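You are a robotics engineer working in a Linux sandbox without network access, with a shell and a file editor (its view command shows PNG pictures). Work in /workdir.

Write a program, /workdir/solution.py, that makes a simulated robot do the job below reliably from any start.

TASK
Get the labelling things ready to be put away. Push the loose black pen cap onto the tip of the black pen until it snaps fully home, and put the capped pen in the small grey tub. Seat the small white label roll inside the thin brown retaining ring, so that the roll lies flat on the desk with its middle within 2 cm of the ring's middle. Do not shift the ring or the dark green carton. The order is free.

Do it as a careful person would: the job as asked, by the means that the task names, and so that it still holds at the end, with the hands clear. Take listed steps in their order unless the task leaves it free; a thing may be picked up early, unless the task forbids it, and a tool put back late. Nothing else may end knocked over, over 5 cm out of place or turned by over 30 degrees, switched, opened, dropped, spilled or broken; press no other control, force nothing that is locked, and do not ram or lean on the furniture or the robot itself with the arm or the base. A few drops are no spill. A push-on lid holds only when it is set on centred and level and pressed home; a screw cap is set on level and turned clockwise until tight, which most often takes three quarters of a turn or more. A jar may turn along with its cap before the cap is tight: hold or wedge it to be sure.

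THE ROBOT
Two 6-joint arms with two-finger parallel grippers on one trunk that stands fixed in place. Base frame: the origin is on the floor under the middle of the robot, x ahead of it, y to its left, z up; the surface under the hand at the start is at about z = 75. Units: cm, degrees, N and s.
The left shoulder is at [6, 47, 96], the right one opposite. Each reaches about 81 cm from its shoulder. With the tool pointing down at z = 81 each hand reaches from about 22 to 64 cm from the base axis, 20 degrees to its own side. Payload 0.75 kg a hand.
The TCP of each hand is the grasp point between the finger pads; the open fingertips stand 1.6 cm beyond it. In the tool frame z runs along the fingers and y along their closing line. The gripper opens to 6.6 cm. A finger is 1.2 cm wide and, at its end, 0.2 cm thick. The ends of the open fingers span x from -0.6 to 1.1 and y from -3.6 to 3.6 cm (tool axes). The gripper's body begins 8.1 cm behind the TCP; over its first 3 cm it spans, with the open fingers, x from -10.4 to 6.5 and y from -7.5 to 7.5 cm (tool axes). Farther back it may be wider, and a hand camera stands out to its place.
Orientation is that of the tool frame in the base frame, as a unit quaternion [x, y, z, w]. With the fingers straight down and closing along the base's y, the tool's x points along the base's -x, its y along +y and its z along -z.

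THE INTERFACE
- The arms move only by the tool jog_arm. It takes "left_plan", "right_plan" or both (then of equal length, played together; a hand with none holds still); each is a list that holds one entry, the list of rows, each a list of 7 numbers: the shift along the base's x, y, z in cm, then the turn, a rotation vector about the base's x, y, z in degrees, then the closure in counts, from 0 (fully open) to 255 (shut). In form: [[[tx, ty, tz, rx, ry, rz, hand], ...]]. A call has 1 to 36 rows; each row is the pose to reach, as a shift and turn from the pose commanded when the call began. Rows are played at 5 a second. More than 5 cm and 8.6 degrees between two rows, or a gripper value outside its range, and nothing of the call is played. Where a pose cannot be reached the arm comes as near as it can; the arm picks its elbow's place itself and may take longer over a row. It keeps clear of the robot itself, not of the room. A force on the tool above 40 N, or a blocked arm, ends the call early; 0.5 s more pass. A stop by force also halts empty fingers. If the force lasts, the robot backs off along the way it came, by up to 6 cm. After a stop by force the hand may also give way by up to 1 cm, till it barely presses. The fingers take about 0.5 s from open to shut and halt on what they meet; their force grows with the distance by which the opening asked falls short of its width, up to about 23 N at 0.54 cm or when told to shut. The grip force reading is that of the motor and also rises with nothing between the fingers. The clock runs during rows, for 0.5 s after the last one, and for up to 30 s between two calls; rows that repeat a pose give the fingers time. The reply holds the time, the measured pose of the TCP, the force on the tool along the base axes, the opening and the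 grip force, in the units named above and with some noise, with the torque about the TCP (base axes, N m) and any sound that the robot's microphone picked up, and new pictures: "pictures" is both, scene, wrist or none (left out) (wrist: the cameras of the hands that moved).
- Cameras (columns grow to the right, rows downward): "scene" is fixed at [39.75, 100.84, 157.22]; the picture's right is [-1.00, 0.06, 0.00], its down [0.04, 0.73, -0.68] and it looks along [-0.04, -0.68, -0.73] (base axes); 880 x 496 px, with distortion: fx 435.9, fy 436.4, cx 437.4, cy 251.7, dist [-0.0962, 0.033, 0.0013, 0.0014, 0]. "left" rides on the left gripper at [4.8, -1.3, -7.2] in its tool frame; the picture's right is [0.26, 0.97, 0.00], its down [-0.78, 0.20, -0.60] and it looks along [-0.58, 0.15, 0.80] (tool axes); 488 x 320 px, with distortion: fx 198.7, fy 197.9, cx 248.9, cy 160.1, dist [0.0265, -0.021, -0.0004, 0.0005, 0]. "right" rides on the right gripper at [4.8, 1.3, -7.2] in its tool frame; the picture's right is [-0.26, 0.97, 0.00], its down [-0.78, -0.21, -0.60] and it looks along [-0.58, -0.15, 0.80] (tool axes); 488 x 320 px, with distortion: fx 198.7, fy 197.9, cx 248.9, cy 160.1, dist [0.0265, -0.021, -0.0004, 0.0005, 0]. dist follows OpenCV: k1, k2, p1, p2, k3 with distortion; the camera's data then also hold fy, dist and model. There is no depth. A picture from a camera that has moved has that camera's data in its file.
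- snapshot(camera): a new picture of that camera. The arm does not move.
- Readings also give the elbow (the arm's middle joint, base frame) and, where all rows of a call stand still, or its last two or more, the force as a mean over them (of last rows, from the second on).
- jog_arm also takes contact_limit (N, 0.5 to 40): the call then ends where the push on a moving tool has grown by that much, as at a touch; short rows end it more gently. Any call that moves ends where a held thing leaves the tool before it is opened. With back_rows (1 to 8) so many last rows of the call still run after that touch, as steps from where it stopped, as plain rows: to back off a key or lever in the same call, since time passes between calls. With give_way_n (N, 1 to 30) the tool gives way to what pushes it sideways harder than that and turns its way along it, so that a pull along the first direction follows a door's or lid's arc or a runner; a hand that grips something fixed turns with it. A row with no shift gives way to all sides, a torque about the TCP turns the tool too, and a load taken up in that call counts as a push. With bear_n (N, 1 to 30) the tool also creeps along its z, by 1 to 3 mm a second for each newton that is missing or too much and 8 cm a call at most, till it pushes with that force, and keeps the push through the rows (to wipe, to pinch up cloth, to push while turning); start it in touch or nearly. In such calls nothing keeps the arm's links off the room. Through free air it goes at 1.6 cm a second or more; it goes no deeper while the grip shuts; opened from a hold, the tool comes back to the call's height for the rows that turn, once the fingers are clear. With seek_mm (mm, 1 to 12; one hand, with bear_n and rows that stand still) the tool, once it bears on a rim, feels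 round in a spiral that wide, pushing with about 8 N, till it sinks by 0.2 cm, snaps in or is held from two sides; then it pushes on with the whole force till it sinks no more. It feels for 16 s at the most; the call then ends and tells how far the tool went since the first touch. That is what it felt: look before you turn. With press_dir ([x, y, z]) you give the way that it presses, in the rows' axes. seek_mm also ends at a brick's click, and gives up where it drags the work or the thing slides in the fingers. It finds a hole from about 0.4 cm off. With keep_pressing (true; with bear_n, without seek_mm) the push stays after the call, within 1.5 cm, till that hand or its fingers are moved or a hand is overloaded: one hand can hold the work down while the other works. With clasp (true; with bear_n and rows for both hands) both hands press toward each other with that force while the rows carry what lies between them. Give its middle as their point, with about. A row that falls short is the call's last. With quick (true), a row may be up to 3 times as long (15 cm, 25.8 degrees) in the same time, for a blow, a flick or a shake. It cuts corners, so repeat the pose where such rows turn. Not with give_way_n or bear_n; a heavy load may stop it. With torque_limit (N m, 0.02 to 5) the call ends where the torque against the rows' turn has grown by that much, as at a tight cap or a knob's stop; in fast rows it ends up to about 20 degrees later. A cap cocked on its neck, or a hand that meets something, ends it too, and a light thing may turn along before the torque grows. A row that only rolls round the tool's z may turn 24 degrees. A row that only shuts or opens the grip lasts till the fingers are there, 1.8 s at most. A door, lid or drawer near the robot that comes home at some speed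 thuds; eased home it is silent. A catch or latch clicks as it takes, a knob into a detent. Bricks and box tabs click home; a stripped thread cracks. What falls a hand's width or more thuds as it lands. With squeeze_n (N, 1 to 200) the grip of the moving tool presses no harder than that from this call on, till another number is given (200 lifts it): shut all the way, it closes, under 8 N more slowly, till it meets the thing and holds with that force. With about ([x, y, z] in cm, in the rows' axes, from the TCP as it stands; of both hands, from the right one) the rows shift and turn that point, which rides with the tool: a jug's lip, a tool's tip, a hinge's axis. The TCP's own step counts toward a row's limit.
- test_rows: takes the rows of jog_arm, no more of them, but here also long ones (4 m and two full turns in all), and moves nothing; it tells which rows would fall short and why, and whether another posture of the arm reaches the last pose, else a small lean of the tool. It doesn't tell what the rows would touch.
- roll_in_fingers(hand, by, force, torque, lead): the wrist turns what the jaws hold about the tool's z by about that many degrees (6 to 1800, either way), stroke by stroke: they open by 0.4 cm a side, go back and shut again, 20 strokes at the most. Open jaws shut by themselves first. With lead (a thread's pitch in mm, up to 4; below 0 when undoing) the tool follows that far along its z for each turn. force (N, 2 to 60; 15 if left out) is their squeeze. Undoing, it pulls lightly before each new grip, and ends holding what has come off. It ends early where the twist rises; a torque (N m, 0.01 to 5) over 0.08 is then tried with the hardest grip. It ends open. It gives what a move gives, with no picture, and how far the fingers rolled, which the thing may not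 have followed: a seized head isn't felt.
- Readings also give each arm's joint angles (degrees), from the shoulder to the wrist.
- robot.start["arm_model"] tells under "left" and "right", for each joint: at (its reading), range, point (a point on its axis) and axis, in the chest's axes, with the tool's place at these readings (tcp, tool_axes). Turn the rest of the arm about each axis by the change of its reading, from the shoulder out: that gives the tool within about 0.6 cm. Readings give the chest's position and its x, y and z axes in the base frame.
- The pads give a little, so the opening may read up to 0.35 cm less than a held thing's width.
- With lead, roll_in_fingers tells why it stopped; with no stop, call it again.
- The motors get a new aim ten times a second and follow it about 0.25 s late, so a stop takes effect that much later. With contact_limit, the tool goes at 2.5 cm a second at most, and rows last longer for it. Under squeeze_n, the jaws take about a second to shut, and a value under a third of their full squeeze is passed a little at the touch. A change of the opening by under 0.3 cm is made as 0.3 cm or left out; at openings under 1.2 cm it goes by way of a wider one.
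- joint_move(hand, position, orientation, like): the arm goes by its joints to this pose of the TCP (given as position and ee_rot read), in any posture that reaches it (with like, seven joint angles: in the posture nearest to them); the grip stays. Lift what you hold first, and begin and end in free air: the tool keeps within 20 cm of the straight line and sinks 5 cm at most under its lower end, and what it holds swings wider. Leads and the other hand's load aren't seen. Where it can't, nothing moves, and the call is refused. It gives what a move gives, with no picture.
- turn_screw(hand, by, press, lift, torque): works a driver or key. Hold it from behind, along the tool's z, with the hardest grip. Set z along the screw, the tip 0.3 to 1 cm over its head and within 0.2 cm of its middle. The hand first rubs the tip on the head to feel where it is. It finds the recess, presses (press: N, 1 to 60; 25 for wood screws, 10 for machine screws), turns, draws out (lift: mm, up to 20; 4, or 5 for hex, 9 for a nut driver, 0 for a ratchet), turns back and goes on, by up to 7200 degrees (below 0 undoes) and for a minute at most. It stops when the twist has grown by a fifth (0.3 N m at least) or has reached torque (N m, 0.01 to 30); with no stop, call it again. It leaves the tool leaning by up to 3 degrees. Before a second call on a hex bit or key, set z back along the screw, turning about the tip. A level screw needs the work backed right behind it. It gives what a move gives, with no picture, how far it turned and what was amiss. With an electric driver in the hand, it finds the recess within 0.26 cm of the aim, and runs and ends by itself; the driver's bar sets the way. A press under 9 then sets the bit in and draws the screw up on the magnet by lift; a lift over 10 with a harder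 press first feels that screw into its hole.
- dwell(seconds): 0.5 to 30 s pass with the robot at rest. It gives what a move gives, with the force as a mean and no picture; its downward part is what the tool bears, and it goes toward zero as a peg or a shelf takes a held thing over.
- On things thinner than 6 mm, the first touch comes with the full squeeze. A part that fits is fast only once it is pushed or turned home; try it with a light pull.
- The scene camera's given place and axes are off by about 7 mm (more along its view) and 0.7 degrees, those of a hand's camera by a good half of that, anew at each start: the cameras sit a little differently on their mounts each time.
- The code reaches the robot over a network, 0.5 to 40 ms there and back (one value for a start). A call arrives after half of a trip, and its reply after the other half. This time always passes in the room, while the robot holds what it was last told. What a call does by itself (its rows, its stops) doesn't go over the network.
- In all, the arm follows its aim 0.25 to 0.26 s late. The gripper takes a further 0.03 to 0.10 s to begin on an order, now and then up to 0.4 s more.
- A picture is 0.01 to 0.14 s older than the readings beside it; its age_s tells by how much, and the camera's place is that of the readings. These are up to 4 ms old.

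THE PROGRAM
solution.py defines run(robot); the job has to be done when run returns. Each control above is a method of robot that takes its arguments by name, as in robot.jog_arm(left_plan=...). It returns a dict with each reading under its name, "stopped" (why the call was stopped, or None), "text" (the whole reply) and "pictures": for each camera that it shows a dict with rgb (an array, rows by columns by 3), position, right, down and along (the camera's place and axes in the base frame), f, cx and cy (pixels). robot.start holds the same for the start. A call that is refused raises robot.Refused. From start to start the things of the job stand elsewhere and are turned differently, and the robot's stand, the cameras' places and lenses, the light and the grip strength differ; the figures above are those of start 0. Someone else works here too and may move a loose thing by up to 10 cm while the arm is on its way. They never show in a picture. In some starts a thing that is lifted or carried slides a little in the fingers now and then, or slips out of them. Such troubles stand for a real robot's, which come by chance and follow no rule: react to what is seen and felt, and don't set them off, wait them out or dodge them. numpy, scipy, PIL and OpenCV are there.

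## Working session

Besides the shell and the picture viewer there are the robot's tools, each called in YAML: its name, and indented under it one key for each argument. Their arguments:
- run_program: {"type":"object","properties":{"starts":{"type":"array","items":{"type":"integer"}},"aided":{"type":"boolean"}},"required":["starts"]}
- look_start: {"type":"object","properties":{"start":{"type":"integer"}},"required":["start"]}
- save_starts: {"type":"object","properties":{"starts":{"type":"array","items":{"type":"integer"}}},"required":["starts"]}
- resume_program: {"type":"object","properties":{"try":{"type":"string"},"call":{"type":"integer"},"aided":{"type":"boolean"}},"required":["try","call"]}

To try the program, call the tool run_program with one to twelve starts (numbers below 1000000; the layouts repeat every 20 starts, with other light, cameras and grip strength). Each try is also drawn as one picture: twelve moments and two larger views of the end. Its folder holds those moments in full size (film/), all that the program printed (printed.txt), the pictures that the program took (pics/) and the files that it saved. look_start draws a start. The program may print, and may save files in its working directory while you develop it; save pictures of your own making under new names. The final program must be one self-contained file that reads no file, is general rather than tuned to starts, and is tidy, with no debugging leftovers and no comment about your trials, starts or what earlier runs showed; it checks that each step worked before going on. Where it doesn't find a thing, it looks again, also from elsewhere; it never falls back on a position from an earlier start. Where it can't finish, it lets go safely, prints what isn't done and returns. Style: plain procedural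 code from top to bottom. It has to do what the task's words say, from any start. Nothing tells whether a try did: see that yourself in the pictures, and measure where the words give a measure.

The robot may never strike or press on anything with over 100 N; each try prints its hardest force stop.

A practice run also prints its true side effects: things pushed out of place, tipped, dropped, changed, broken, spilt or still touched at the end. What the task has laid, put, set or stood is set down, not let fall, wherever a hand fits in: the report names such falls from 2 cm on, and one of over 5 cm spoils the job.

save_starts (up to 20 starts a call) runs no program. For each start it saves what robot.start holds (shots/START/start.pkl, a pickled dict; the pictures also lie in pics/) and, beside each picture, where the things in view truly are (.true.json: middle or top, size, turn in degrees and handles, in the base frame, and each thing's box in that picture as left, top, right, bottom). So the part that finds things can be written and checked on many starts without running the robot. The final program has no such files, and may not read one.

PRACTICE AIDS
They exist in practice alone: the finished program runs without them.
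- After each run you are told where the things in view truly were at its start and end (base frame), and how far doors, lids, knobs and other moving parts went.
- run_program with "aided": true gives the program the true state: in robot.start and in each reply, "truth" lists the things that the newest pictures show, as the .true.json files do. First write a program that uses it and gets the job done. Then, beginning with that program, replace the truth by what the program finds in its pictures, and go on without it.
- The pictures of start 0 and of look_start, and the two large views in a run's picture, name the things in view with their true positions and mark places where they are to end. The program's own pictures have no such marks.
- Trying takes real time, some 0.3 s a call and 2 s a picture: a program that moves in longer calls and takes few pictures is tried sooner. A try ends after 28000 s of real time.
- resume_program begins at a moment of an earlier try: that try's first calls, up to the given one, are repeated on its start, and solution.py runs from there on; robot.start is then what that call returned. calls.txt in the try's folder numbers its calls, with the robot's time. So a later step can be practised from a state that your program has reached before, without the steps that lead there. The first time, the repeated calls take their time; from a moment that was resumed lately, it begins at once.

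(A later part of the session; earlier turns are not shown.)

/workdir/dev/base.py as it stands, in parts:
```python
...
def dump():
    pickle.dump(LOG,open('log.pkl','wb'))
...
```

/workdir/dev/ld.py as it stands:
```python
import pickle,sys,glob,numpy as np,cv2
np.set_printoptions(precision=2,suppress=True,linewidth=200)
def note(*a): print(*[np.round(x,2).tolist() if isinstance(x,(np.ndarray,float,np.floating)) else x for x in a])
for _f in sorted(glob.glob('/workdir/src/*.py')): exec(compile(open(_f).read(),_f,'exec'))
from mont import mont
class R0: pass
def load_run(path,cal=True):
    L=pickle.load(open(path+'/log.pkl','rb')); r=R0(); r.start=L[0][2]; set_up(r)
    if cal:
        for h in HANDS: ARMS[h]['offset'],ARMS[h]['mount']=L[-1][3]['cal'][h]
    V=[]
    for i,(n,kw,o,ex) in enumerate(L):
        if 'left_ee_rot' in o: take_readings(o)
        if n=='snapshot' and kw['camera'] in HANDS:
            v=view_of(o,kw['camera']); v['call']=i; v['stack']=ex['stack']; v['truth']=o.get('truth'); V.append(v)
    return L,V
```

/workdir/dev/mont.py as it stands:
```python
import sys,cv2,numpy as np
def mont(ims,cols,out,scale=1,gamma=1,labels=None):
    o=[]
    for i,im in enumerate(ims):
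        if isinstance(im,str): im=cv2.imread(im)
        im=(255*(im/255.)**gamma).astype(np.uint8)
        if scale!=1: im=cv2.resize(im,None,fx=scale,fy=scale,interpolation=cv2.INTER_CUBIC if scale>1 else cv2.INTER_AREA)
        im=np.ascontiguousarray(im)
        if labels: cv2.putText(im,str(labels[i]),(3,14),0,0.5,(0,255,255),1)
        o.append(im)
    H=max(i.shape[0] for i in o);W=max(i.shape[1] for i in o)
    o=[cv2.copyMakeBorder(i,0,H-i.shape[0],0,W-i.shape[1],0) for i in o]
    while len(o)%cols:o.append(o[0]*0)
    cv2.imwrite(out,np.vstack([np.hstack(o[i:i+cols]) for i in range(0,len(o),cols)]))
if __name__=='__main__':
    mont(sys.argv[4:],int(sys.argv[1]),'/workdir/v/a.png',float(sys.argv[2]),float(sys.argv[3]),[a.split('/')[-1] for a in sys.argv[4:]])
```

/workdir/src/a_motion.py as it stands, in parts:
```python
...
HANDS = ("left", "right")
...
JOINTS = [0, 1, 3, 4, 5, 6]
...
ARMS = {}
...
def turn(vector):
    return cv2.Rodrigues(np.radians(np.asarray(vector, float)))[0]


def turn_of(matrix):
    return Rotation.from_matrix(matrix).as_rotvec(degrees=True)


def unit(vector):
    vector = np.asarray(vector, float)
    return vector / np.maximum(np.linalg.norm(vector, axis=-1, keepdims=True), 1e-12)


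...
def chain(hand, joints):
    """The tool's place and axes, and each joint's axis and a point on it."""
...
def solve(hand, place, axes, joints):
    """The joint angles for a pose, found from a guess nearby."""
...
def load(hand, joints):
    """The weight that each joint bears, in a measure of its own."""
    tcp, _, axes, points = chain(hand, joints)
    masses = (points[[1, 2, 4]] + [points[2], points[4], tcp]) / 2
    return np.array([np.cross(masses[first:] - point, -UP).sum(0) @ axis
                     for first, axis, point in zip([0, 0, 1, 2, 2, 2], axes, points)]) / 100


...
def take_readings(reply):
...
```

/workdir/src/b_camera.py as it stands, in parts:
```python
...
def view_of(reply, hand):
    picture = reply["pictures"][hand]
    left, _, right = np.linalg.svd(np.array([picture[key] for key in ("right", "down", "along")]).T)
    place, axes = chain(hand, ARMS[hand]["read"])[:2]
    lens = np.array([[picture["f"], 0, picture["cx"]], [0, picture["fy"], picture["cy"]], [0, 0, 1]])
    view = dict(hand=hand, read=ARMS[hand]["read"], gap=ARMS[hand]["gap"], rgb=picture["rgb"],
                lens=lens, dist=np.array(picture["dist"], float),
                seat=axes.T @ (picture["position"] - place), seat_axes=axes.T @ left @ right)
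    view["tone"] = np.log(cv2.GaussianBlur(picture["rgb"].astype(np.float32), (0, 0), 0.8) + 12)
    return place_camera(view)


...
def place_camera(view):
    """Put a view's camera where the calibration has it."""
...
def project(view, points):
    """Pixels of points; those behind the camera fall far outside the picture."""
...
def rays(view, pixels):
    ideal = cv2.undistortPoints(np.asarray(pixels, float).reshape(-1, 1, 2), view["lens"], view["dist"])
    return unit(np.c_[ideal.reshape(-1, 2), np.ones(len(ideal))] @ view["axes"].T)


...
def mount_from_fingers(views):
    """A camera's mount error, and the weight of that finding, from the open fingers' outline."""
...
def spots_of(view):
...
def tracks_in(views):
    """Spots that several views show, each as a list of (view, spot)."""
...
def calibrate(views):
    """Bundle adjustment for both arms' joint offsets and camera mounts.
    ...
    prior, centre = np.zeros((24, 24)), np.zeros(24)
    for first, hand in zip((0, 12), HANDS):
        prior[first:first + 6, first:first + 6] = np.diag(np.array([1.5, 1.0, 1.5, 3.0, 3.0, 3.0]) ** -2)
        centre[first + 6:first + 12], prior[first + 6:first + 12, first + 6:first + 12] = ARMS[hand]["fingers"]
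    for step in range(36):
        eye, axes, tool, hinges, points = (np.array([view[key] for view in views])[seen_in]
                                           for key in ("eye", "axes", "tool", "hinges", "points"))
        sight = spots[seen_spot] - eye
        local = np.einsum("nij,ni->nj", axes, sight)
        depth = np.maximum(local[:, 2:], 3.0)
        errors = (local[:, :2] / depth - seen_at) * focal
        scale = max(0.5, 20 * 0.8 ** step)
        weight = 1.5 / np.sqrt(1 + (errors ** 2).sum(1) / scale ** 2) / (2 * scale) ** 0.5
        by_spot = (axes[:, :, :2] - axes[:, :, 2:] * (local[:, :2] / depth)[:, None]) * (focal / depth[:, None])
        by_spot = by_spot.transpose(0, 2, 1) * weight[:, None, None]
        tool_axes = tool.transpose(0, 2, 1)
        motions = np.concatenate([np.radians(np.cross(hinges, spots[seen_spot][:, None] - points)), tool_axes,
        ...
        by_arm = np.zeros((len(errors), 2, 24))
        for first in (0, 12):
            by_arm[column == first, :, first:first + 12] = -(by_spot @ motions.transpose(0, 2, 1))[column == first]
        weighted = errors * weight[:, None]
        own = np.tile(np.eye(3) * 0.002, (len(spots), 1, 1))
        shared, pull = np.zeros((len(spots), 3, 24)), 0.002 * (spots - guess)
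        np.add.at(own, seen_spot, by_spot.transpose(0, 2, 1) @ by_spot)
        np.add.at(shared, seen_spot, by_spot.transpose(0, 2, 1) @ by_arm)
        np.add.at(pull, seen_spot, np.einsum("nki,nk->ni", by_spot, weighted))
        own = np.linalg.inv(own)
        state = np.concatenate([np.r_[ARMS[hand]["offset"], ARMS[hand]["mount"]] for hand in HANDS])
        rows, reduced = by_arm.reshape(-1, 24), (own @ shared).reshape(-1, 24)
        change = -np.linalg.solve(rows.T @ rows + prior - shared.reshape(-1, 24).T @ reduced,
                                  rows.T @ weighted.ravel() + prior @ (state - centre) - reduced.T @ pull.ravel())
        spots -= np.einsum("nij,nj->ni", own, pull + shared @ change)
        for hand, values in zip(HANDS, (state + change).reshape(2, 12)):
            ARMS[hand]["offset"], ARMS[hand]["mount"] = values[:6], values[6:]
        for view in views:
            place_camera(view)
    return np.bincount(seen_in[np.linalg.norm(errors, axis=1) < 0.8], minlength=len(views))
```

View /workdir/v/a.png

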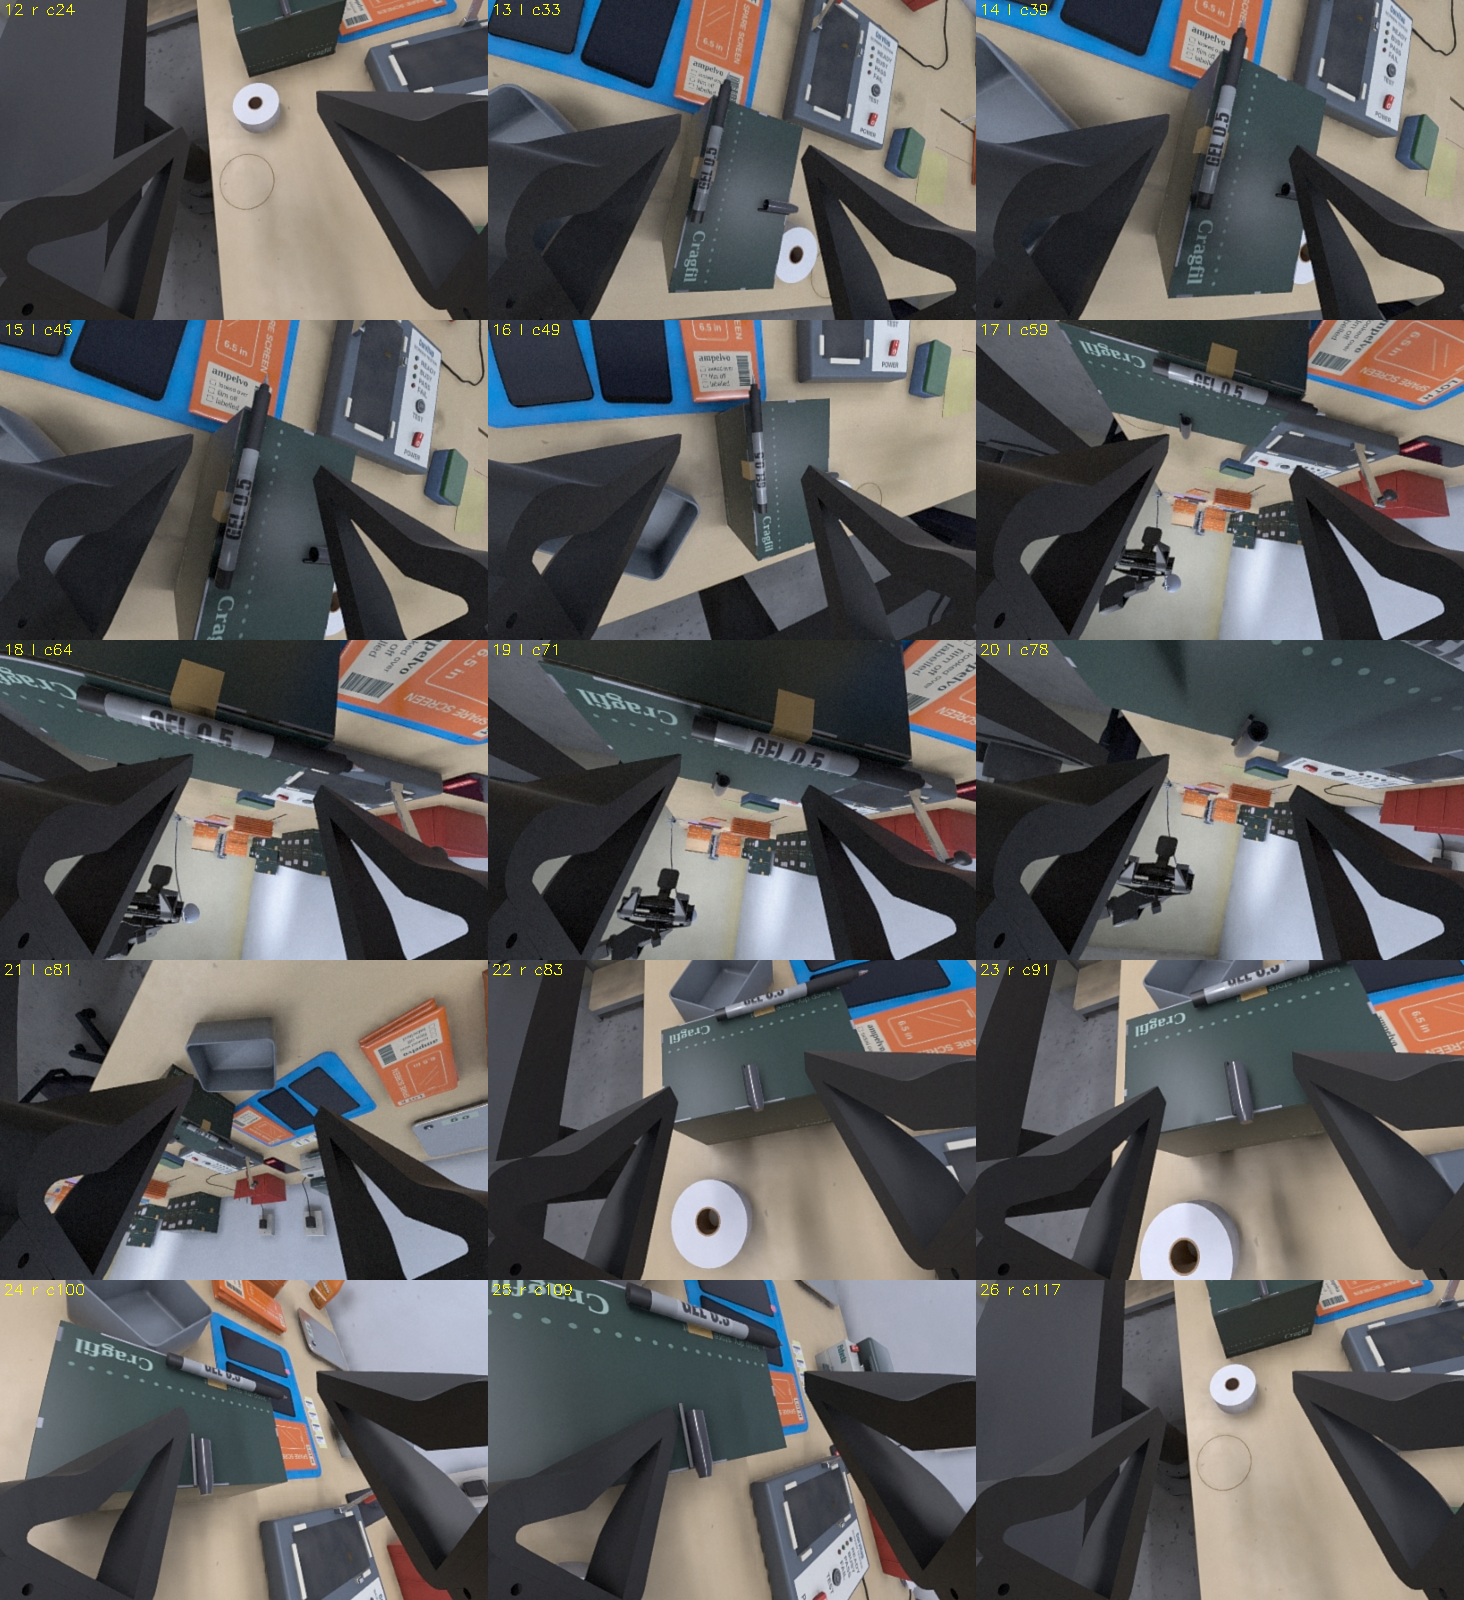

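```bash
cd /workdir; cat > dev/an3.py <<'E'
import sys; sys.path.insert(0,'/workdir/dev')
from ld import *
L,V=load_run(sys.argv[1])
for h in HANDS: ARMS[h]['fingers']=mount_from_fingers([v for v in V[:12] if v['hand']==h])
def tri(obs):
    A=np.zeros((3,3));b=np.zeros(3)
    for v,d in obs:
        M=np.eye(3)-np.outer(d,d);A+=M;b+=M@v['eye']
    return np.linalg.solve(A,b)
def holes(V,c):
    obs=[]
    for v in V:
        p=project(v,c); x,y=p.astype(int)
        if not(25<x<463 and 20<y<300) or not v['free'][y,x]: continue
        im=v['rgb'].astype(float); g=im[...,2]
        white=(g>0.75*np.percentile(g[max(0,y-25):y+25,x-25:x+25],90)).astype(np.uint8)
        n,lab,st,ce=cv2.connectedComponentsWithStats(1-white)
        k=[i for i in range(1,n) if 30<st[i,4]<2500 and np.linalg.norm(ce[i]-p)<25]
        if len(k)==1: obs.append((v,rays(v,ce[k[0]])[0]))
    P=tri(obs); 
    return P,[(v['hand'][0],np.round(np.linalg.norm(np.cross(d,P-v['eye'])),2).item()) for v,d in obs]
T={t['name']:np.array(t.get('centre',[0,0,0])) for t in L[0][2]['truth']}
c=T['small label roll']+[0,0,1.8]
print(c,holes(V,c))
for name,S in (('all',V[:27]),):
    print(calibrate(S))
    for h in HANDS: note(h,ARMS[h]['offset'],ARMS[h]['mount'])
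    for v in V: place_camera(v)
    print(c,holes(V,c))
E
python dev/an3.py runs/007_start8
```

```text
[ 40.4 -13.5  78.6] (array([ 40.92, -13.57,  78.4 ]), [('r', 0.02), ('r', 0.03), ('r', 0.04), ('r', 0.06), ('l', 0.71), ('r', 0.04), ('r', 0.12), ('l', 0.72), ('l', 1.72), ('r', 0.14), ('r', 0.15), ('r', 0.11), ('r', 0.15), ('r', 0.13)])
[ 40  55  76  97  96  21  37  50  57  54 155 115  77 219 204 192  72 137 140 182  67  51  61  68  82  69  73]
left [2.41, 0.09, -0.77, -5.13, -2.75, 2.13] [0.41, -0.43, 0.16, -0.02, -0.11, -0.09]
right [-0.71, -0.77, -0.09, 0.64, -0.24, -3.34] [-0.48, -0.11, -0.12, 0.09, -0.42, 0.16]
[ 40.4 -13.5  78.6] (array([ 41.04, -13.72,  78.55]), [('r', 0.1), ('r', 0.2), ('r', 0.08), ('r', 0.13), ('l', 0.57), ('r', 0.1), ('r', 0.19), ('l', 0.62), ('l', 1.79), ('r', 0.19), ('r', 0.23), ('r', 0.19), ('r', 0.22), ('r', 0.21), ('r', 0.69)])
```

```bash
cd /workdir; cat > dev/an4.py <<'E'
import sys; sys.path.insert(0,'/workdir/dev')
from ld import *
L,V=load_run(sys.argv[1]); V=V[:int(sys.argv[2])]
for h in HANDS: ARMS[h]['fingers']=mount_from_fingers([v for v in V[:12] if v['hand']==h])
calibrate(V)
tracks=tracks_in(V)
vi=np.array([i for t in tracks for i,_ in t]); pi=np.repeat(np.arange(len(tracks)),[len(t) for t in tracks])
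uv=np.array([spots_of(V[i])[0][k,:2] for t in tracks for i,k in t])
eye=np.array([v['eye'] for v in V]); ax=np.array([v['axes'] for v in V]); eye0=eye.copy(); ax0=ax.copy()
d=unit(np.einsum('nij,nj->ni',ax[vi],np.c_[uv,np.ones(len(uv))])); M=np.eye(3)-d[:,:,None]*d[:,None]
A=np.tile(np.eye(3)*1e-6,(len(tracks),1,1)); b=np.zeros((len(tracks),3)); np.add.at(A,pi,M); np.add.at(b,pi,np.einsum('nij,nj->ni',M,eye[vi])); P=np.linalg.solve(A,b[...,None])[...,0]
n=len(V)
for step in range(30):
    s=P[pi]-eye[vi]; loc=np.einsum('nij,ni->nj',ax[vi],s); dep=np.maximum(loc[:,2:],3); e=(loc[:,:2]/dep-uv)*198
    sc=max(0.5,4*0.8**step); w=1.5/np.sqrt(1+(e**2).sum(1)/sc**2)*(loc[:,2]>3)
    if step in(0,29): print(step,np.median(np.linalg.norm(e,axis=1)),(np.linalg.norm(e,axis=1)<0.8).sum(),len(e))
    Js=((ax[vi][:,:,:2]-ax[vi][:,:,2:]*(loc[:,:2]/dep)[:,None])*(198/dep[:,None])).transpose(0,2,1)*w[:,None,None]
    mot=np.concatenate([np.tile(np.eye(3),(len(e),1,1)),np.radians(np.cross(np.eye(3)[None],s[:,None]))],1)
    Jc=np.zeros((len(e),2,6*n)); jj=-(Js@mot.transpose(0,2,1))
    for k in range(n): Jc[vi==k,:,6*k:6*k+6]=jj[vi==k]
    r=e*w[:,None]; own=np.tile(np.eye(3)*1e-4,(len(P),1,1)); sh=np.zeros((len(P),3,6*n)); pl=np.zeros((len(P),3))
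    np.add.at(own,pi,Js.transpose(0,2,1)@Js); np.add.at(sh,pi,Js.transpose(0,2,1)@Jc); np.add.at(pl,pi,np.einsum('nki,nk->ni',Js,r)); own=np.linalg.inv(own)
    st=np.c_[eye-eye0,[turn_of(a@b.T) for a,b in zip(ax,ax0)]].ravel(); pr=np.eye(6*n)/0.7**2
    rows=Jc.reshape(-1,6*n); red=(own@sh).reshape(-1,6*n)
    H=rows.T@rows+pr-sh.reshape(-1,6*n).T@red
    ch=-np.linalg.solve(H,rows.T@r.ravel()+pr@st-red.T@pl.ravel())
    P-=np.einsum('nij,nj->ni',own,pl+sh@ch); ch=ch.reshape(n,6); eye=eye+ch[:,:3]; ax=np.array([turn(c[3:])@a for c,a in zip(ch,ax)])
st=st.reshape(n,6); good=np.linalg.norm(e,axis=1)<0.8
for k,v in enumerate(V): print(k,v['hand'][0],st[k],(good&(vi==k)).sum(),v['read'].round(0))
pickle.dump((eye,ax,P,np.bincount(pi[good],minlength=len(P))),open('/tmp/free.pkl','wb'))
E
python dev/an4.py runs/007_start8 27
```

```text
0 0.2991416921905641 2508 3055
29 0.16383863795662182 2749 3055
0 l [-0.01  0.04  0.17  0.03  0.1  -0.07] 46 [32. -0. 87. -0. 94. 32.]
1 r [ 0.31  0.24 -0.22 -0.35  0.11 -0.14] 60 [33. -1. 87.  0. 94. 32.]
2 l [ 0.13 -0.19  0.26  0.1   0.32  0.28] 79 [ 28.   7.  87.  -9.  78. -17.]
3 r [ 0.11 -0.13  0.09  0.08  0.3  -0.04] 101 [ 23.   7.  89.  -8.  75. -21.]
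4 l [-0.08  0.01 -0.14  0.17 -0.18  0.1 ] 99 [ 28.  15.  86.  40.  63. 104.]
5 r [ 0.26 -0.25 -0.14  0.05  0.15  0.06] 23 [ 63.   6. 100. -34.  84.  59.]
6 l [-0.31 -0.   -0.08  0.17 -0.22 -0.11] 37 [ 63.   6.  99. -34.  84.  60.]
7 r [ 0.12 -0.23  0.01  0.01  0.28  0.12] 53 [46. 19. 70. -6. 79. 82.]
8 l [ 0.02 -0.13 -0.12  0.23 -0.05  0.1 ] 57 [44. 16. 75. -6. 78. 80.]
9 r [ 0.19  0.27  0.15 -0.57  0.33 -0.09] 69 [21. 21. 91. 56. 61. 85.]
10 l [-0.11 -0.07 -0.19  0.19 -0.16  0.06] 161 [  44.   16.   88.  -29.   39. -114.]
11 r [ 0.15 -0.17  0.2   0.16  0.46 -0.06] 118 [ 12.   7. 126. 105.  47. -12.]
12 r [-0.21 -0.06  0.3  -0.17 -0.03 -0.46] 79 [  2.   7. 111.  58.  74.  71.]
13 l [-0.01  0.01 -0.09  0.17 -0.08  0.1 ] 219 [  48.   34.   74.  -30.   43. -106.]
14 l [-0.02  0.01 -0.1   0.17 -0.12  0.13] 209 [ 50.  34.  81. -36.  39. -97.]
15 l [ 0.01  0.04 -0.09  0.15 -0.03  0.09] 191 [  47.   39.   75.  -34.   38. -101.]
16 l [-0.02 -0.03 -0.11  0.09 -0.06 -0.04] 79 [  36.   29.   77.   10.   45. -163.]
17 l [-0.08  0.05 -0.07  0.1  -0.29  0.11] 150 [ 28.  40.  61.  44.  65. -76.]
18 l [-0.06  0.09  0.    0.14 -0.36 -0.04] 171 [ 30.  53.  47.  43.  65. -73.]
19 l [-0.05  0.06 -0.05  0.09 -0.33  0.16] 206 [ 33.  42.  67.  46.  55. -77.]
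20 l [-0.06  0.49 -0.35 -0.12 -0.11  0.27] 91 [ 37.  46.  64.  58.  50. -83.]
21 l [-0.22 -0.28  0.07  0.11 -0.12  0.39] 60 [ 17.  -5. 110.  19.  64. -48.]
22 r [-0.05  0.11  0.1  -0.32 -0.15 -0.47] 79 [30. 34. 86. 66. 51. 82.]
23 r [ 0.14  0.02  0.04 -0.13  0.33 -0.23] 74 [32. 39. 84. 69. 49. 79.]
24 r [ 0.02  0.07  0.02 -0.08 -0.1  -0.17] 94 [ 40.  30. 102. 130.  28. -15.]
25 r [-0.08  0.04 -0.01  0.02 -0.2  -0.42] 70 [ 45.  32.  99. 168.  12. -48.]
26 r [-0.11 -0.    0.33 -0.25  0.06 -0.35] 74 [  1.   7. 111.  58.  75.  71.]
```

```bash
cd /workdir; cat > dev/an5.py <<'E'
exec(open('/workdir/dev/an4.py').read().split("st=st.reshape")[0])
Hd=H-pr; w,U=np.linalg.eigh((Hd+Hd.T)/2); S=(U*np.sqrt(np.maximum(w,0))).T
# last motion way per view
import copy
ways=[]; last={h:None for h in HANDS}; way={h:np.zeros(6) for h in HANDS}; wv={}
for i,(nm,kw,o,ex) in enumerate(L):
    if 'left_ee_rot' in o:
        take_readings(o)
        for h in HANDS:
            q=ARMS[h]['read']
            if last[h] is not None: way[h]=np.clip(way[h]+(q-last[h])/0.3,-1,1)
            last[h]=q
    wv[i]={h:way[h].copy() for h in HANDS}
LD=np.array([load(v['hand'],v['read']) for v in V]); WY=np.array([wv[v['call']][v['hand']] for v in V])
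base=copy.deepcopy({h:{k:ARMS[h][k] for k in('points','axes','tcp')} for h in HANDS})
def model(x,terms):
    out=[];k=24; ex={}
    for t,m in terms: ex[t]=x[k:k+m]; k+=m
    for i,v in enumerate(V):
        h=v['hand']; f=12*HANDS.index(h); hi=HANDS.index(h)
        q=v['read']+x[f:f+6]
        if 'flex' in ex: q=q+ex['flex']*LD[i]
        if 'back' in ex: q=q+ex['back']*WY[i]
        if 'sgn' in ex: q=q+ex['sgn']*np.tanh(LD[i]/0.01)
        if 'gain' in ex: q=q+ex['gain'][6*hi:6*hi+6]*(v['read']-[30,20,80,0,60,0])/100
        if 'sin' in ex: q=q+ex['sin'][12*hi:12*hi+6]*np.sin(np.radians(v['read']))+ex['sin'][12*hi+6:12*hi+12]*np.cos(np.radians(v['read']))
        p,R,hg,pt=chain(h,q)
        if 'j3' in ex:
            Q=turn(unit(pt[2]-pt[1])*ex['j3'][hi]); p=pt[1]+Q@(p-pt[1]); R=Q@R
        if 'base' in ex:
            Q=turn(ex['base'][6*hi+3:6*hi+6]); p=pt[1]+Q@(p-pt[1])+ex['base'][6*hi:6*hi+3]; R=Q@R
        if 'len' in ex: p=p+unit(pt[2]-pt[1])*ex['len'][2*hi]+unit(pt[4]-pt[2])*ex['len'][2*hi+1]
        out.append((p+R@(v['seat']+x[f+6:f+9]),R@turn(x[f+9:f+12])@v['seat_axes']))
    return out
def res(x,terms):
    m=model(x,terms)
    d=np.array([np.r_[e-eye[i],turn_of(a@ax[i].T)] for i,(e,a) in enumerate(m)]).ravel()
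    pri=[x[24:]/1.0]
    for f,h in zip((0,12),HANDS):
        pri+=[x[f:f+6]/3,np.linalg.cholesky(ARMS[h]['fingers'][1]).T@(x[f+6:f+12]-ARMS[h]['fingers'][0])]
    return np.r_[S@d,np.concatenate(pri)]
src=open('/workdir/dev/an3.py').read(); exec(src[src.index('def tri'):src.index('print(c')])
x0=np.concatenate([np.r_[ARMS[h]['offset'],ARMS[h]['mount']] for h in HANDS])
for terms in eval(sys.argv[3]):
    r=least_squares(res,np.r_[x0,np.zeros(sum(m for _,m in terms))],args=(terms,),max_nfev=6)
    for v,(e_,a_) in zip(V,model(r.x,terms)): v['eye'],v['axes']=e_,a_
    print(terms,round(2*r.cost),r.x[24:],'roll err',holes([v for v in V if v['hand']=='right'],c)[0]-c)
E
python dev/an5.py runs/007_start8 27 "[[],[('flex',6)],[('back',6)],[('sgn',6)],[('gain',12)],[('j3',2)],[('base',12)],[('len',4)],[('sin',24)],[('flex',6),('back',6),('sgn',6)]]"
```

```text
0 0.2991416921905641 2508 3055
29 0.16383863795662182 2749 3055
[] 453 [] roll err [ 0.62 -0.32  0.39]
[('flex', 6)] 423 [-0.   -0.08  1.08  1.54 -0.34 -0.  ] roll err [ 0.57 -0.34  0.2 ]
[('back', 6)] 390 [-0.01  0.04  0.03  0.02 -0.01  0.03] roll err [ 0.63 -0.32  0.44]
[('sgn', 6)] 452 [-0.   -0.08 -0.07  0.01  0.01 -0.25] roll err [ 0.61 -0.32  0.37]
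[('gain', 12)] 385 [-0.51 -0.43 -0.17 -0.25 -0.16  0.02 -0.66 -0.99 -1.07  0.04 -0.36  0.05] roll err [ 0.62 -0.37  0.36]
[('j3', 2)] 445 [0.11 0.15] roll err [ 0.64 -0.31  0.37]
[('base', 12)] 365 [-0.64 -0.31  0.1   0.72 -0.38 -0.14  0.58  0.35 -0.06 -0.28  0.34 -0.04] roll err [0.95 0.25 0.18]
[('len', 4)] 407 [ 0.    0.08  0.3  -0.38] roll err [ 0.58 -0.42  0.59]
[('sin', 24)] 303 [ 0.07  0.01 -0.32 -0.05 -0.02  0.01  0.51  0.58  0.03  0.56  0.03  0.07 -0.71 -0.38 -0.88 -0.13  0.14 -0.02 -1.03  0.07  0.44 -0.11  0.17 -0.45] roll err [ 0.4  -0.34  0.26]
[('flex', 6), ('back', 6), ('sgn', 6)] 352 [-0.   -0.14  0.52  3.06 -1.   -0.   -0.02  0.03  0.03  0.03 -0.01  0.03  0.   -0.02 -0.13 -0.08  0.02 -0.12] roll err [ 0.61 -0.32  0.21]
```

```bash
cd /workdir; cat > dev/an6.py <<'E'
exec(open('/workdir/dev/an4.py').read().split("st=st.reshape")[0])
from scipy.sparse import lil_matrix
good=np.linalg.norm(e,axis=1)<0.8
cnt=np.bincount(pi[good],minlength=len(P)); good&=cnt[pi]>=2
vi,pi,uv=vi[good],pi[good],uv[good]; hi=np.array([HANDS.index(v['hand']) for v in V])[vi]
K=np.zeros((2,5)); uv0=uv.copy()
for step in range(8):
    r2=(uv0**2).sum(1,keepdims=True)
    B=np.stack([uv0/100,uv0*[1,-1]/100,uv0*0+[1/198,0],uv0*0+[0,1/198],uv0*r2/100],-1)
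    uv=uv0+np.einsum('nij,nj->ni',B,K[hi])
    s=P[pi]-eye[vi]; loc=np.einsum('nij,ni->nj',ax[vi],s); dep=np.maximum(loc[:,2:],3); e=(loc[:,:2]/dep-uv)*198
    w=5/np.sqrt(1+(e**2).sum(1)/0.4**2)
    Js=((ax[vi][:,:,:2]-ax[vi][:,:,2:]*(loc[:,:2]/dep)[:,None])*(198/dep[:,None])).transpose(0,2,1)*w[:,None,None]
    mot=np.concatenate([np.tile(np.eye(3),(len(e),1,1)),np.radians(np.cross(np.eye(3)[None],s[:,None]))],1)
    N=6*n+10; Jc=np.zeros((len(e),2,N)); jj=-(Js@mot.transpose(0,2,1))
    for k in range(n): Jc[vi==k,:,6*k:6*k+6]=jj[vi==k]
    for k in (0,1): Jc[hi==k,:,6*n+5*k:6*n+5*k+5]=(-198*B*w[:,None,None])[hi==k]
    r=e*w[:,None]; own=np.tile(np.eye(3)*1e-4,(len(P),1,1)); sh=np.zeros((len(P),3,N)); pl=np.zeros((len(P),3))
    np.add.at(own,pi,Js.transpose(0,2,1)@Js); np.add.at(sh,pi,Js.transpose(0,2,1)@Jc); np.add.at(pl,pi,np.einsum('nki,nk->ni',Js,r)); own=np.linalg.inv(own)
    st=np.r_[np.c_[eye-eye0,[turn_of(a@b.T) for a,b in zip(ax,ax0)]].ravel(),K.ravel()/10]; pr=np.eye(N)/0.7**2; pr[-10:,-10:]/=10
    rows=Jc.reshape(-1,N); red=(own@sh).reshape(-1,N)
    H=rows.T@rows+pr-sh.reshape(-1,N).T@red
    ch=-np.linalg.solve(H,rows.T@r.ravel()+pr@st-red.T@pl.ravel())
    P-=np.einsum('nij,nj->ni',own,pl+sh@ch); K+=ch[-10:].reshape(2,5); ch=ch[:-10].reshape(n,6); eye=eye+ch[:,:3]; ax=np.array([turn(c[3:])@a for c,a in zip(ch,ax)])
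    if step in (0,7): print(np.sqrt((e**2).mean()),K)
sd=np.sqrt(np.diag(np.linalg.inv(H))); print(sd[-10:])
for k,v in enumerate(V): print(k,v['hand'][0],st[6*k:6*k+6],L[v['call']][2]['pictures'][v['hand']]['age_s'],v['seat'])
E
python dev/an6.py runs/007_start8 27
```

```text
0 0.2991416921905641 2508 3055
29 0.16383863795662182 2749 3055
0.17423257314894502 [[-0.59 -0.09  0.   -0.12 -0.25]
 [-0.91 -0.02  0.63 -0.18 -0.24]]
0.17142565672328375 [[-0.95 -0.13  0.06 -0.2  -0.39]
 [-1.46 -0.04  0.92 -0.37 -0.36]]
[0.17 0.04 0.23 0.3  0.08 0.24 0.08 0.38 0.3  0.12]
0 l [-0.07  0.22  0.29 -0.52  0.18 -0.31] 0.045 [ 4.8  -1.28 -7.31]
1 r [ 0.22  0.24  0.17 -0.26  0.31 -0.09] 0.05 [ 4.88  1.26 -7.2 ]
2 l [ 0.16 -0.28  0.3   0.02  0.53  0.19] 0.041 [ 4.78 -1.27 -7.29]
3 r [ 0.09 -0.02  0.22  0.16  0.42 -0.32] 0.045 [ 4.89  1.32 -7.21]
4 l [-0.06 -0.07 -0.23  0.16 -0.51  0.23] 0.031 [ 4.91 -1.35 -7.26]
5 r [ 0.22 -0.04 -0.02  0.07  0.38 -0.05] 0.026 [ 4.88  1.3  -7.26]
6 l [-0.44 -0.19 -0.2  -0.16 -0.19 -0.05] 0.053 [ 4.75 -1.24 -7.28]
7 r [ 0.03 -0.17  0.02  0.21  0.32  0.11] 0.047 [ 4.88  1.28 -7.25]
8 l [ 0.13 -0.22 -0.22  0.04  0.02  0.01] 0.031 [ 4.78 -1.32 -7.31]
9 r [ 0.18  0.21  0.3  -0.54  0.21 -0.17] 0.025 [ 4.82  1.24 -7.22]
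10 l [-0.04 -0.12 -0.27  0.25 -0.18  0.14] 0.042 [ 4.9  -1.22 -7.3 ]
11 r [ 0.12 -0.07  0.16  0.17  0.85 -0.14] 0.047 [ 4.86  1.17 -7.26]
12 r [-0.28 -0.01  0.46 -0.08 -0.13 -0.75] 0.043 [ 4.8   1.21 -7.22]
13 l [ 0.03 -0.02 -0.2   0.22 -0.2   0.23] 0.049 [ 4.9  -1.21 -7.28]
14 l [ 0.05 -0.02 -0.21  0.17 -0.26  0.28] 0.052 [ 4.88 -1.24 -7.27]
15 l [ 0.05  0.01 -0.19  0.15 -0.15  0.22] 0.053 [ 4.87 -1.23 -7.26]
16 l [ 0.02 -0.07 -0.16  0.14 -0.23  0.1 ] 0.049 [ 4.9  -1.28 -7.28]
17 l [-0.03  0.01 -0.12  0.47 -0.29  0.32] 0.045 [ 4.78 -1.22 -7.27]
18 l [ 0.    0.1  -0.07  0.4  -0.3   0.16] 0.029 [ 4.83 -1.25 -7.29]
19 l [ 0.01  0.03 -0.12  0.35 -0.34  0.54] 0.033 [ 4.75 -1.22 -7.3 ]
20 l [ 0.03  0.62 -0.44  0.2  -0.11  0.74] 0.026 [ 4.77 -1.25 -7.26]
21 l [-0.36 -0.43  0.03  0.19 -0.18  0.56] 0.036 [ 4.76 -1.27 -7.28]
22 r [-0.05  0.05  0.18 -0.37 -0.29 -0.64] 0.041 [ 4.76  1.24 -7.21]
23 r [ 0.17 -0.03  0.09 -0.18  0.15 -0.4 ] 0.04 [ 4.82  1.22 -7.22]
24 r [ 0.02  0.12 -0.13 -0.23 -0.07 -0.33] 0.034 [ 4.8   1.24 -7.21]
25 r [-0.03  0.06 -0.14  0.07 -0.14 -0.47] 0.045 [ 4.85  1.22 -7.27]
26 r [-0.15  0.08  0.49 -0.17 -0.01 -0.65] 0.037 [ 4.8   1.23 -7.21]
```

```bash
cd /workdir; python - <<'E'
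import pickle,numpy as np
for s in range(0,20,3):
    r=pickle.load(open(f'shots/{s}/start.pkl','rb'))
    print(s,[(p['f'],p['fy'],p['cx'],p['cy'],np.round(p['dist'][:2],3).tolist()) for p in r['pictures'].values()], r['chest position'])
E
cat > dev/an7.py <<'E'
import sys; sys.path.insert(0,'/workdir/dev')
from ld import *
L,V=load_run(sys.argv[1])
for h in HANDS:
    W=[v for v in V if v['hand']==h]
    A=np.vstack([np.c_[np.eye(3),chain(h,v['read'])[1].T] for v in W]); b=np.concatenate([v['seat'] for v in W])
    x=np.linalg.lstsq(A,b,rcond=None)[0]; print(x,(A@x-b).std())
    d=np.array([turn_of(v['seat_axes']@W[0]['seat_axes'].T) for v in W]); print(d.std(0))
    A=np.vstack([np.c_[np.eye(3),chain(h,v['read'])[1].T] for v in W]); x=np.linalg.lstsq(A,d.ravel(),rcond=None)[0]; print(x,(A@x-d.ravel()).std())
    # reported joint angles vs solved
    print(np.array([v['read']-np.array([o for o in L[:v['call']] if 'left_ee_rot' in o[2]][-1][2][h+'_joint angles'])[JOINTS] for v in W]).round(2)[:8])
E
python dev/an7.py runs/007_start8
```

```text
0 [(435.9, 436.4, 437.4, 251.7, [-0.096, 0.033]), (198.7, 197.9, 248.9, 160.1, [0.026, -0.021]), (198.7, 197.9, 248.9, 160.1, [0.026, -0.021])] [0.0, 0.01, 96.01]
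3 [(562.9, 563.4, 437.4, 251.7, [-0.096, 0.033]), (198.7, 197.9, 248.9, 160.1, [0.026, -0.021]), (198.7, 197.9, 248.9, 160.1, [0.026, -0.021])] [0.01, 0.0, 96.01]
6 [(449.2, 449.6, 437.4, 251.7, [-0.096, 0.033]), (198.7, 197.9, 248.9, 160.1, [0.026, -0.021]), (198.7, 197.9, 248.9, 160.1, [0.026, -0.021])] [0.01, 0.01, 95.97]
9 [(476.4, 476.8, 437.4, 251.7, [-0.096, 0.033]), (198.7, 197.9, 248.9, 160.1, [0.026, -0.021]), (198.7, 197.9, 248.9, 160.1, [0.026, -0.021])] [-0.02, -0.0, 96.01]
12 [(459.7, 460.1, 437.4, 251.7, [-0.096, 0.033]), (198.7, 197.9, 248.9, 160.1, [0.026, -0.021]), (198.7, 197.9, 248.9, 160.1, [0.026, -0.021])] [-0.01, -0.01, 95.98]
15 [(584.8, 585.4, 437.4, 251.7, [-0.096, 0.033]), (198.7, 197.9, 248.9, 160.1, [0.026, -0.021]), (198.7, 197.9, 248.9, 160.1, [0.026, -0.021])] [0.0, 0.01, 96.0]
18 [(557.6, 558.1, 437.4, 251.7, [-0.096, 0.033]), (198.7, 197.9, 248.9, 160.1, [0.026, -0.021]), (198.7, 197.9, 248.9, 160.1, [0.026, -0.021])] [-0.01, 0.0, 96.02]
[ 4.83 -1.28 -7.25  0.04 -0.02  0.06] 0.01780853535593088
[0.06 0.07 0.05]
[-0.06 -0.07 -0.03 -0.01  0.08  0.02] 0.0469645273215857
[[ 0.1   0.01 -0.08 -0.05  0.03  0.06]
 [-0.   -0.05  0.02 -0.01 -0.04 -0.04]
 [ 0.    0.05  0.01 -0.01 -0.05  0.08]
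 [-0.04  0.04 -0.06  0.08 -0.02  0.06]
 [ 0.    0.14 -0.18 -0.06  0.1   0.08]
 [-0.02 -0.01  0.    0.16 -0.1  -0.11]
 [ 0.02 -0.   -0.02 -0.09 -0.01  0.06]
 [ 0.02  0.07 -0.04  0.03  0.01 -0.05]]
[ 4.84  1.27 -7.25 -0.04  0.02 -0.04] 0.018797108622526405
[0.05 0.05 0.04]
[ 0.06 -0.03 -0.03  0.01  0.07 -0.06] 0.0431167010121025
[[ 0.02 -0.03  0.01  0.03 -0.04 -0.04]
 [-0.05 -0.04  0.    0.03  0.03 -0.06]
 [-0.02  0.    0.1   0.01 -0.06 -0.  ]
 [-0.05 -0.11  0.27  0.02 -0.21  0.01]
 [-0.07  0.02 -0.04  0.    0.11 -0.  ]
 [-0.03  0.01 -0.01 -0.    0.01  0.15]
 [-0.06  0.01 -0.01  0.07  0.08 -0.16]
 [ 0.02 -0.07  0.04 -0.13 -0.01  0.09]]
```

```bash
cd /workdir; cat > dev/an8.py <<'E'
s6=open('/workdir/dev/an6.py').read().split("sd=np.sqrt")[0]; exec(s6)
g0=(pr@st)   # at optimum data gradient = -prior gradient
s5=open('/workdir/dev/an5.py').read()
exec(s5[s5.index('Hd=H-pr'):s5.index('def res(')])
Sp=np.linalg.pinv(S.T,rcond=1e-5); off=-Sp@g0
def res(x,terms):
    m=model(x,terms); k=24; Kk=np.zeros((2,5))
    for t,mm in terms:
        if t=='K': Kk=x[k:k+10].reshape(2,5)
        if t=='f': Kk[:,0]=x[k:k+2]
        if t=='k1': Kk[:,4]=x[k:k+2]
        k+=mm
    d=np.r_[np.array([np.r_[e-eye[i],turn_of(a@ax[i].T)] for i,(e,a) in enumerate(m)]).ravel(),(Kk-K).ravel()]
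    pri=[x[24:]/1.0]
    for f,h in zip((0,12),HANDS):
        pri+=[x[f:f+6]/3,np.linalg.cholesky(ARMS[h]['fingers'][1]).T@(x[f+6:f+12]-ARMS[h]['fingers'][0])]
    return np.r_[(S@d+off)*0.5,np.concatenate(pri)]
exec(s5[s5.index("src=open"):])
E
python dev/an8.py runs/007_start8 27 "[[],[('f',2)],[('K',10)],[('K',10),('flex',6)],[('K',10),('back',6)],[('K',10),('base',12)],[('K',10),('len',4)],[('K',10),('gain',12)],[('K',10),('sin',24)],[('flex',6),('back',6),('sgn',6),('sin',24)]]"
```

```text
0 0.2991416921905641 2508 3055
29 0.16383863795662182 2749 3055
0.17423257314894502 [[-0.59 -0.09  0.   -0.12 -0.25]
 [-0.91 -0.02  0.63 -0.18 -0.24]]
0.17142565672328375 [[-0.95 -0.13  0.06 -0.2  -0.39]
 [-1.46 -0.04  0.92 -0.37 -0.36]]
[] 1260 [] roll err [ 0.63 -0.3   0.38]
[('f', 2)] 1225 [ 0.15 -0.5 ] roll err [ 0.59 -0.29  0.35]
[('K', 10)] 1029 [ 0.25  0.07  0.57  1.04  0.18 -0.42 -0.16  1.24 -0.34  0.34] roll err [ 0.51 -0.37  0.47]
[('K', 10), ('flex', 6)] 1008 [ 0.24  0.06  0.46  0.85  0.17 -0.51 -0.18  1.14 -0.27  0.29  0.   -0.1   0.48  0.78 -0.74 -0.  ] roll err [ 0.51 -0.36  0.33]
[('K', 10), ('back', 6)] 931 [ 0.16  0.1   0.53  0.68  0.21 -0.33 -0.11  1.09 -0.07  0.28 -0.    0.03  0.02  0.02 -0.    0.02] roll err [ 0.51 -0.34  0.49]
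[('K', 10), ('base', 12)] 840 [ 0.26  0.08  0.33  0.99  0.3  -0.36 -0.17  0.43  0.14  0.15 -1.48 -0.45  1.08  1.78  0.12 -0.03  1.46  0.44 -1.06  0.74  0.71  0.07] roll err [ 1.03  1.27 -0.35]
[('K', 10), ('len', 4)] 973 [ 0.25  0.06  0.62  1.11  0.16 -0.4  -0.2   0.68 -0.3  -0.02 -0.08 -0.01  0.45 -0.05] roll err [ 0.67 -0.15  0.5 ]
[('K', 10), ('gain', 12)] 928 [ 0.18  0.03  0.48  1.38  0.17 -0.24 -0.22  1.04  0.15  0.36 -0.85 -0.59 -0.3  -0.11 -0.25  0.01 -0.63 -0.93 -0.76 -0.02 -0.21  0.07] roll err [ 0.59 -0.32  0.35]
[('K', 10), ('sin', 24)] 778 [-0.26 -0.02  0.38  1.31  0.03 -0.53 -0.12  0.97 -0.29  0.13 -0.2  -0.25 -0.34  0.   -0.12 -0.05  0.74  0.6   0.29  0.51  0.1   0.02 -0.79 -0.12 -1.4  -0.06  0.02 -0.08 -0.92  0.69  0.34 -0.03 -0.05
 -0.4 ] roll err [ 0.39 -0.22  0.32]
[('flex', 6), ('back', 6), ('sgn', 6), ('sin', 24)] 694 [-0.    0.53 -0.75  4.09 -0.9   0.   -0.01  0.05  0.03  0.01  0.   -0.    0.   -0.06  0.08 -0.11  0.01 -0.12 -0.2  -0.51 -0.02  0.13  0.47 -0.05  0.15  0.49  0.1   0.29  0.16  0.13 -0.55 -0.82 -0.97
  0.01 -0.02 -0.01 -1.06 -0.46  0.34 -0.05 -0.02 -0.55] roll err [ 0.35 -0.36  0.23]
```

```bash
cd /workdir; cat > dev/crop.py <<'E'
from ld import *
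def crop(v,c,r,size=400,gamma=0.6):
    x,y=c; s=size/(2*r)
    M=np.array([[s,0,size/2-s*x],[0,s,size/2-s*y]])
    im=cv2.warpAffine(np.ascontiguousarray(v['rgb'][...,::-1]),M,(size,size),flags=cv2.INTER_CUBIC)
    return (255*(im/255.)**gamma).astype(np.uint8),M
E
python - <<'E'
import sys; sys.path.insert(0,'/workdir/dev')
from crop import *
L,V=load_run('runs/007_start8')
S=[(25,(208,160),50),(23,(262,132),45),(20,(276,97),35),(13,(290,207),30),(15,(262,90),50),(15,(228,245),40),(18,(325,120),50),(22,(370,15),35),(24,(205,185),40)]
mont([crop(V[i],c,r,450)[0] for i,c,r in S],3,'v/a.png')
E
```

```text
(no output)
```

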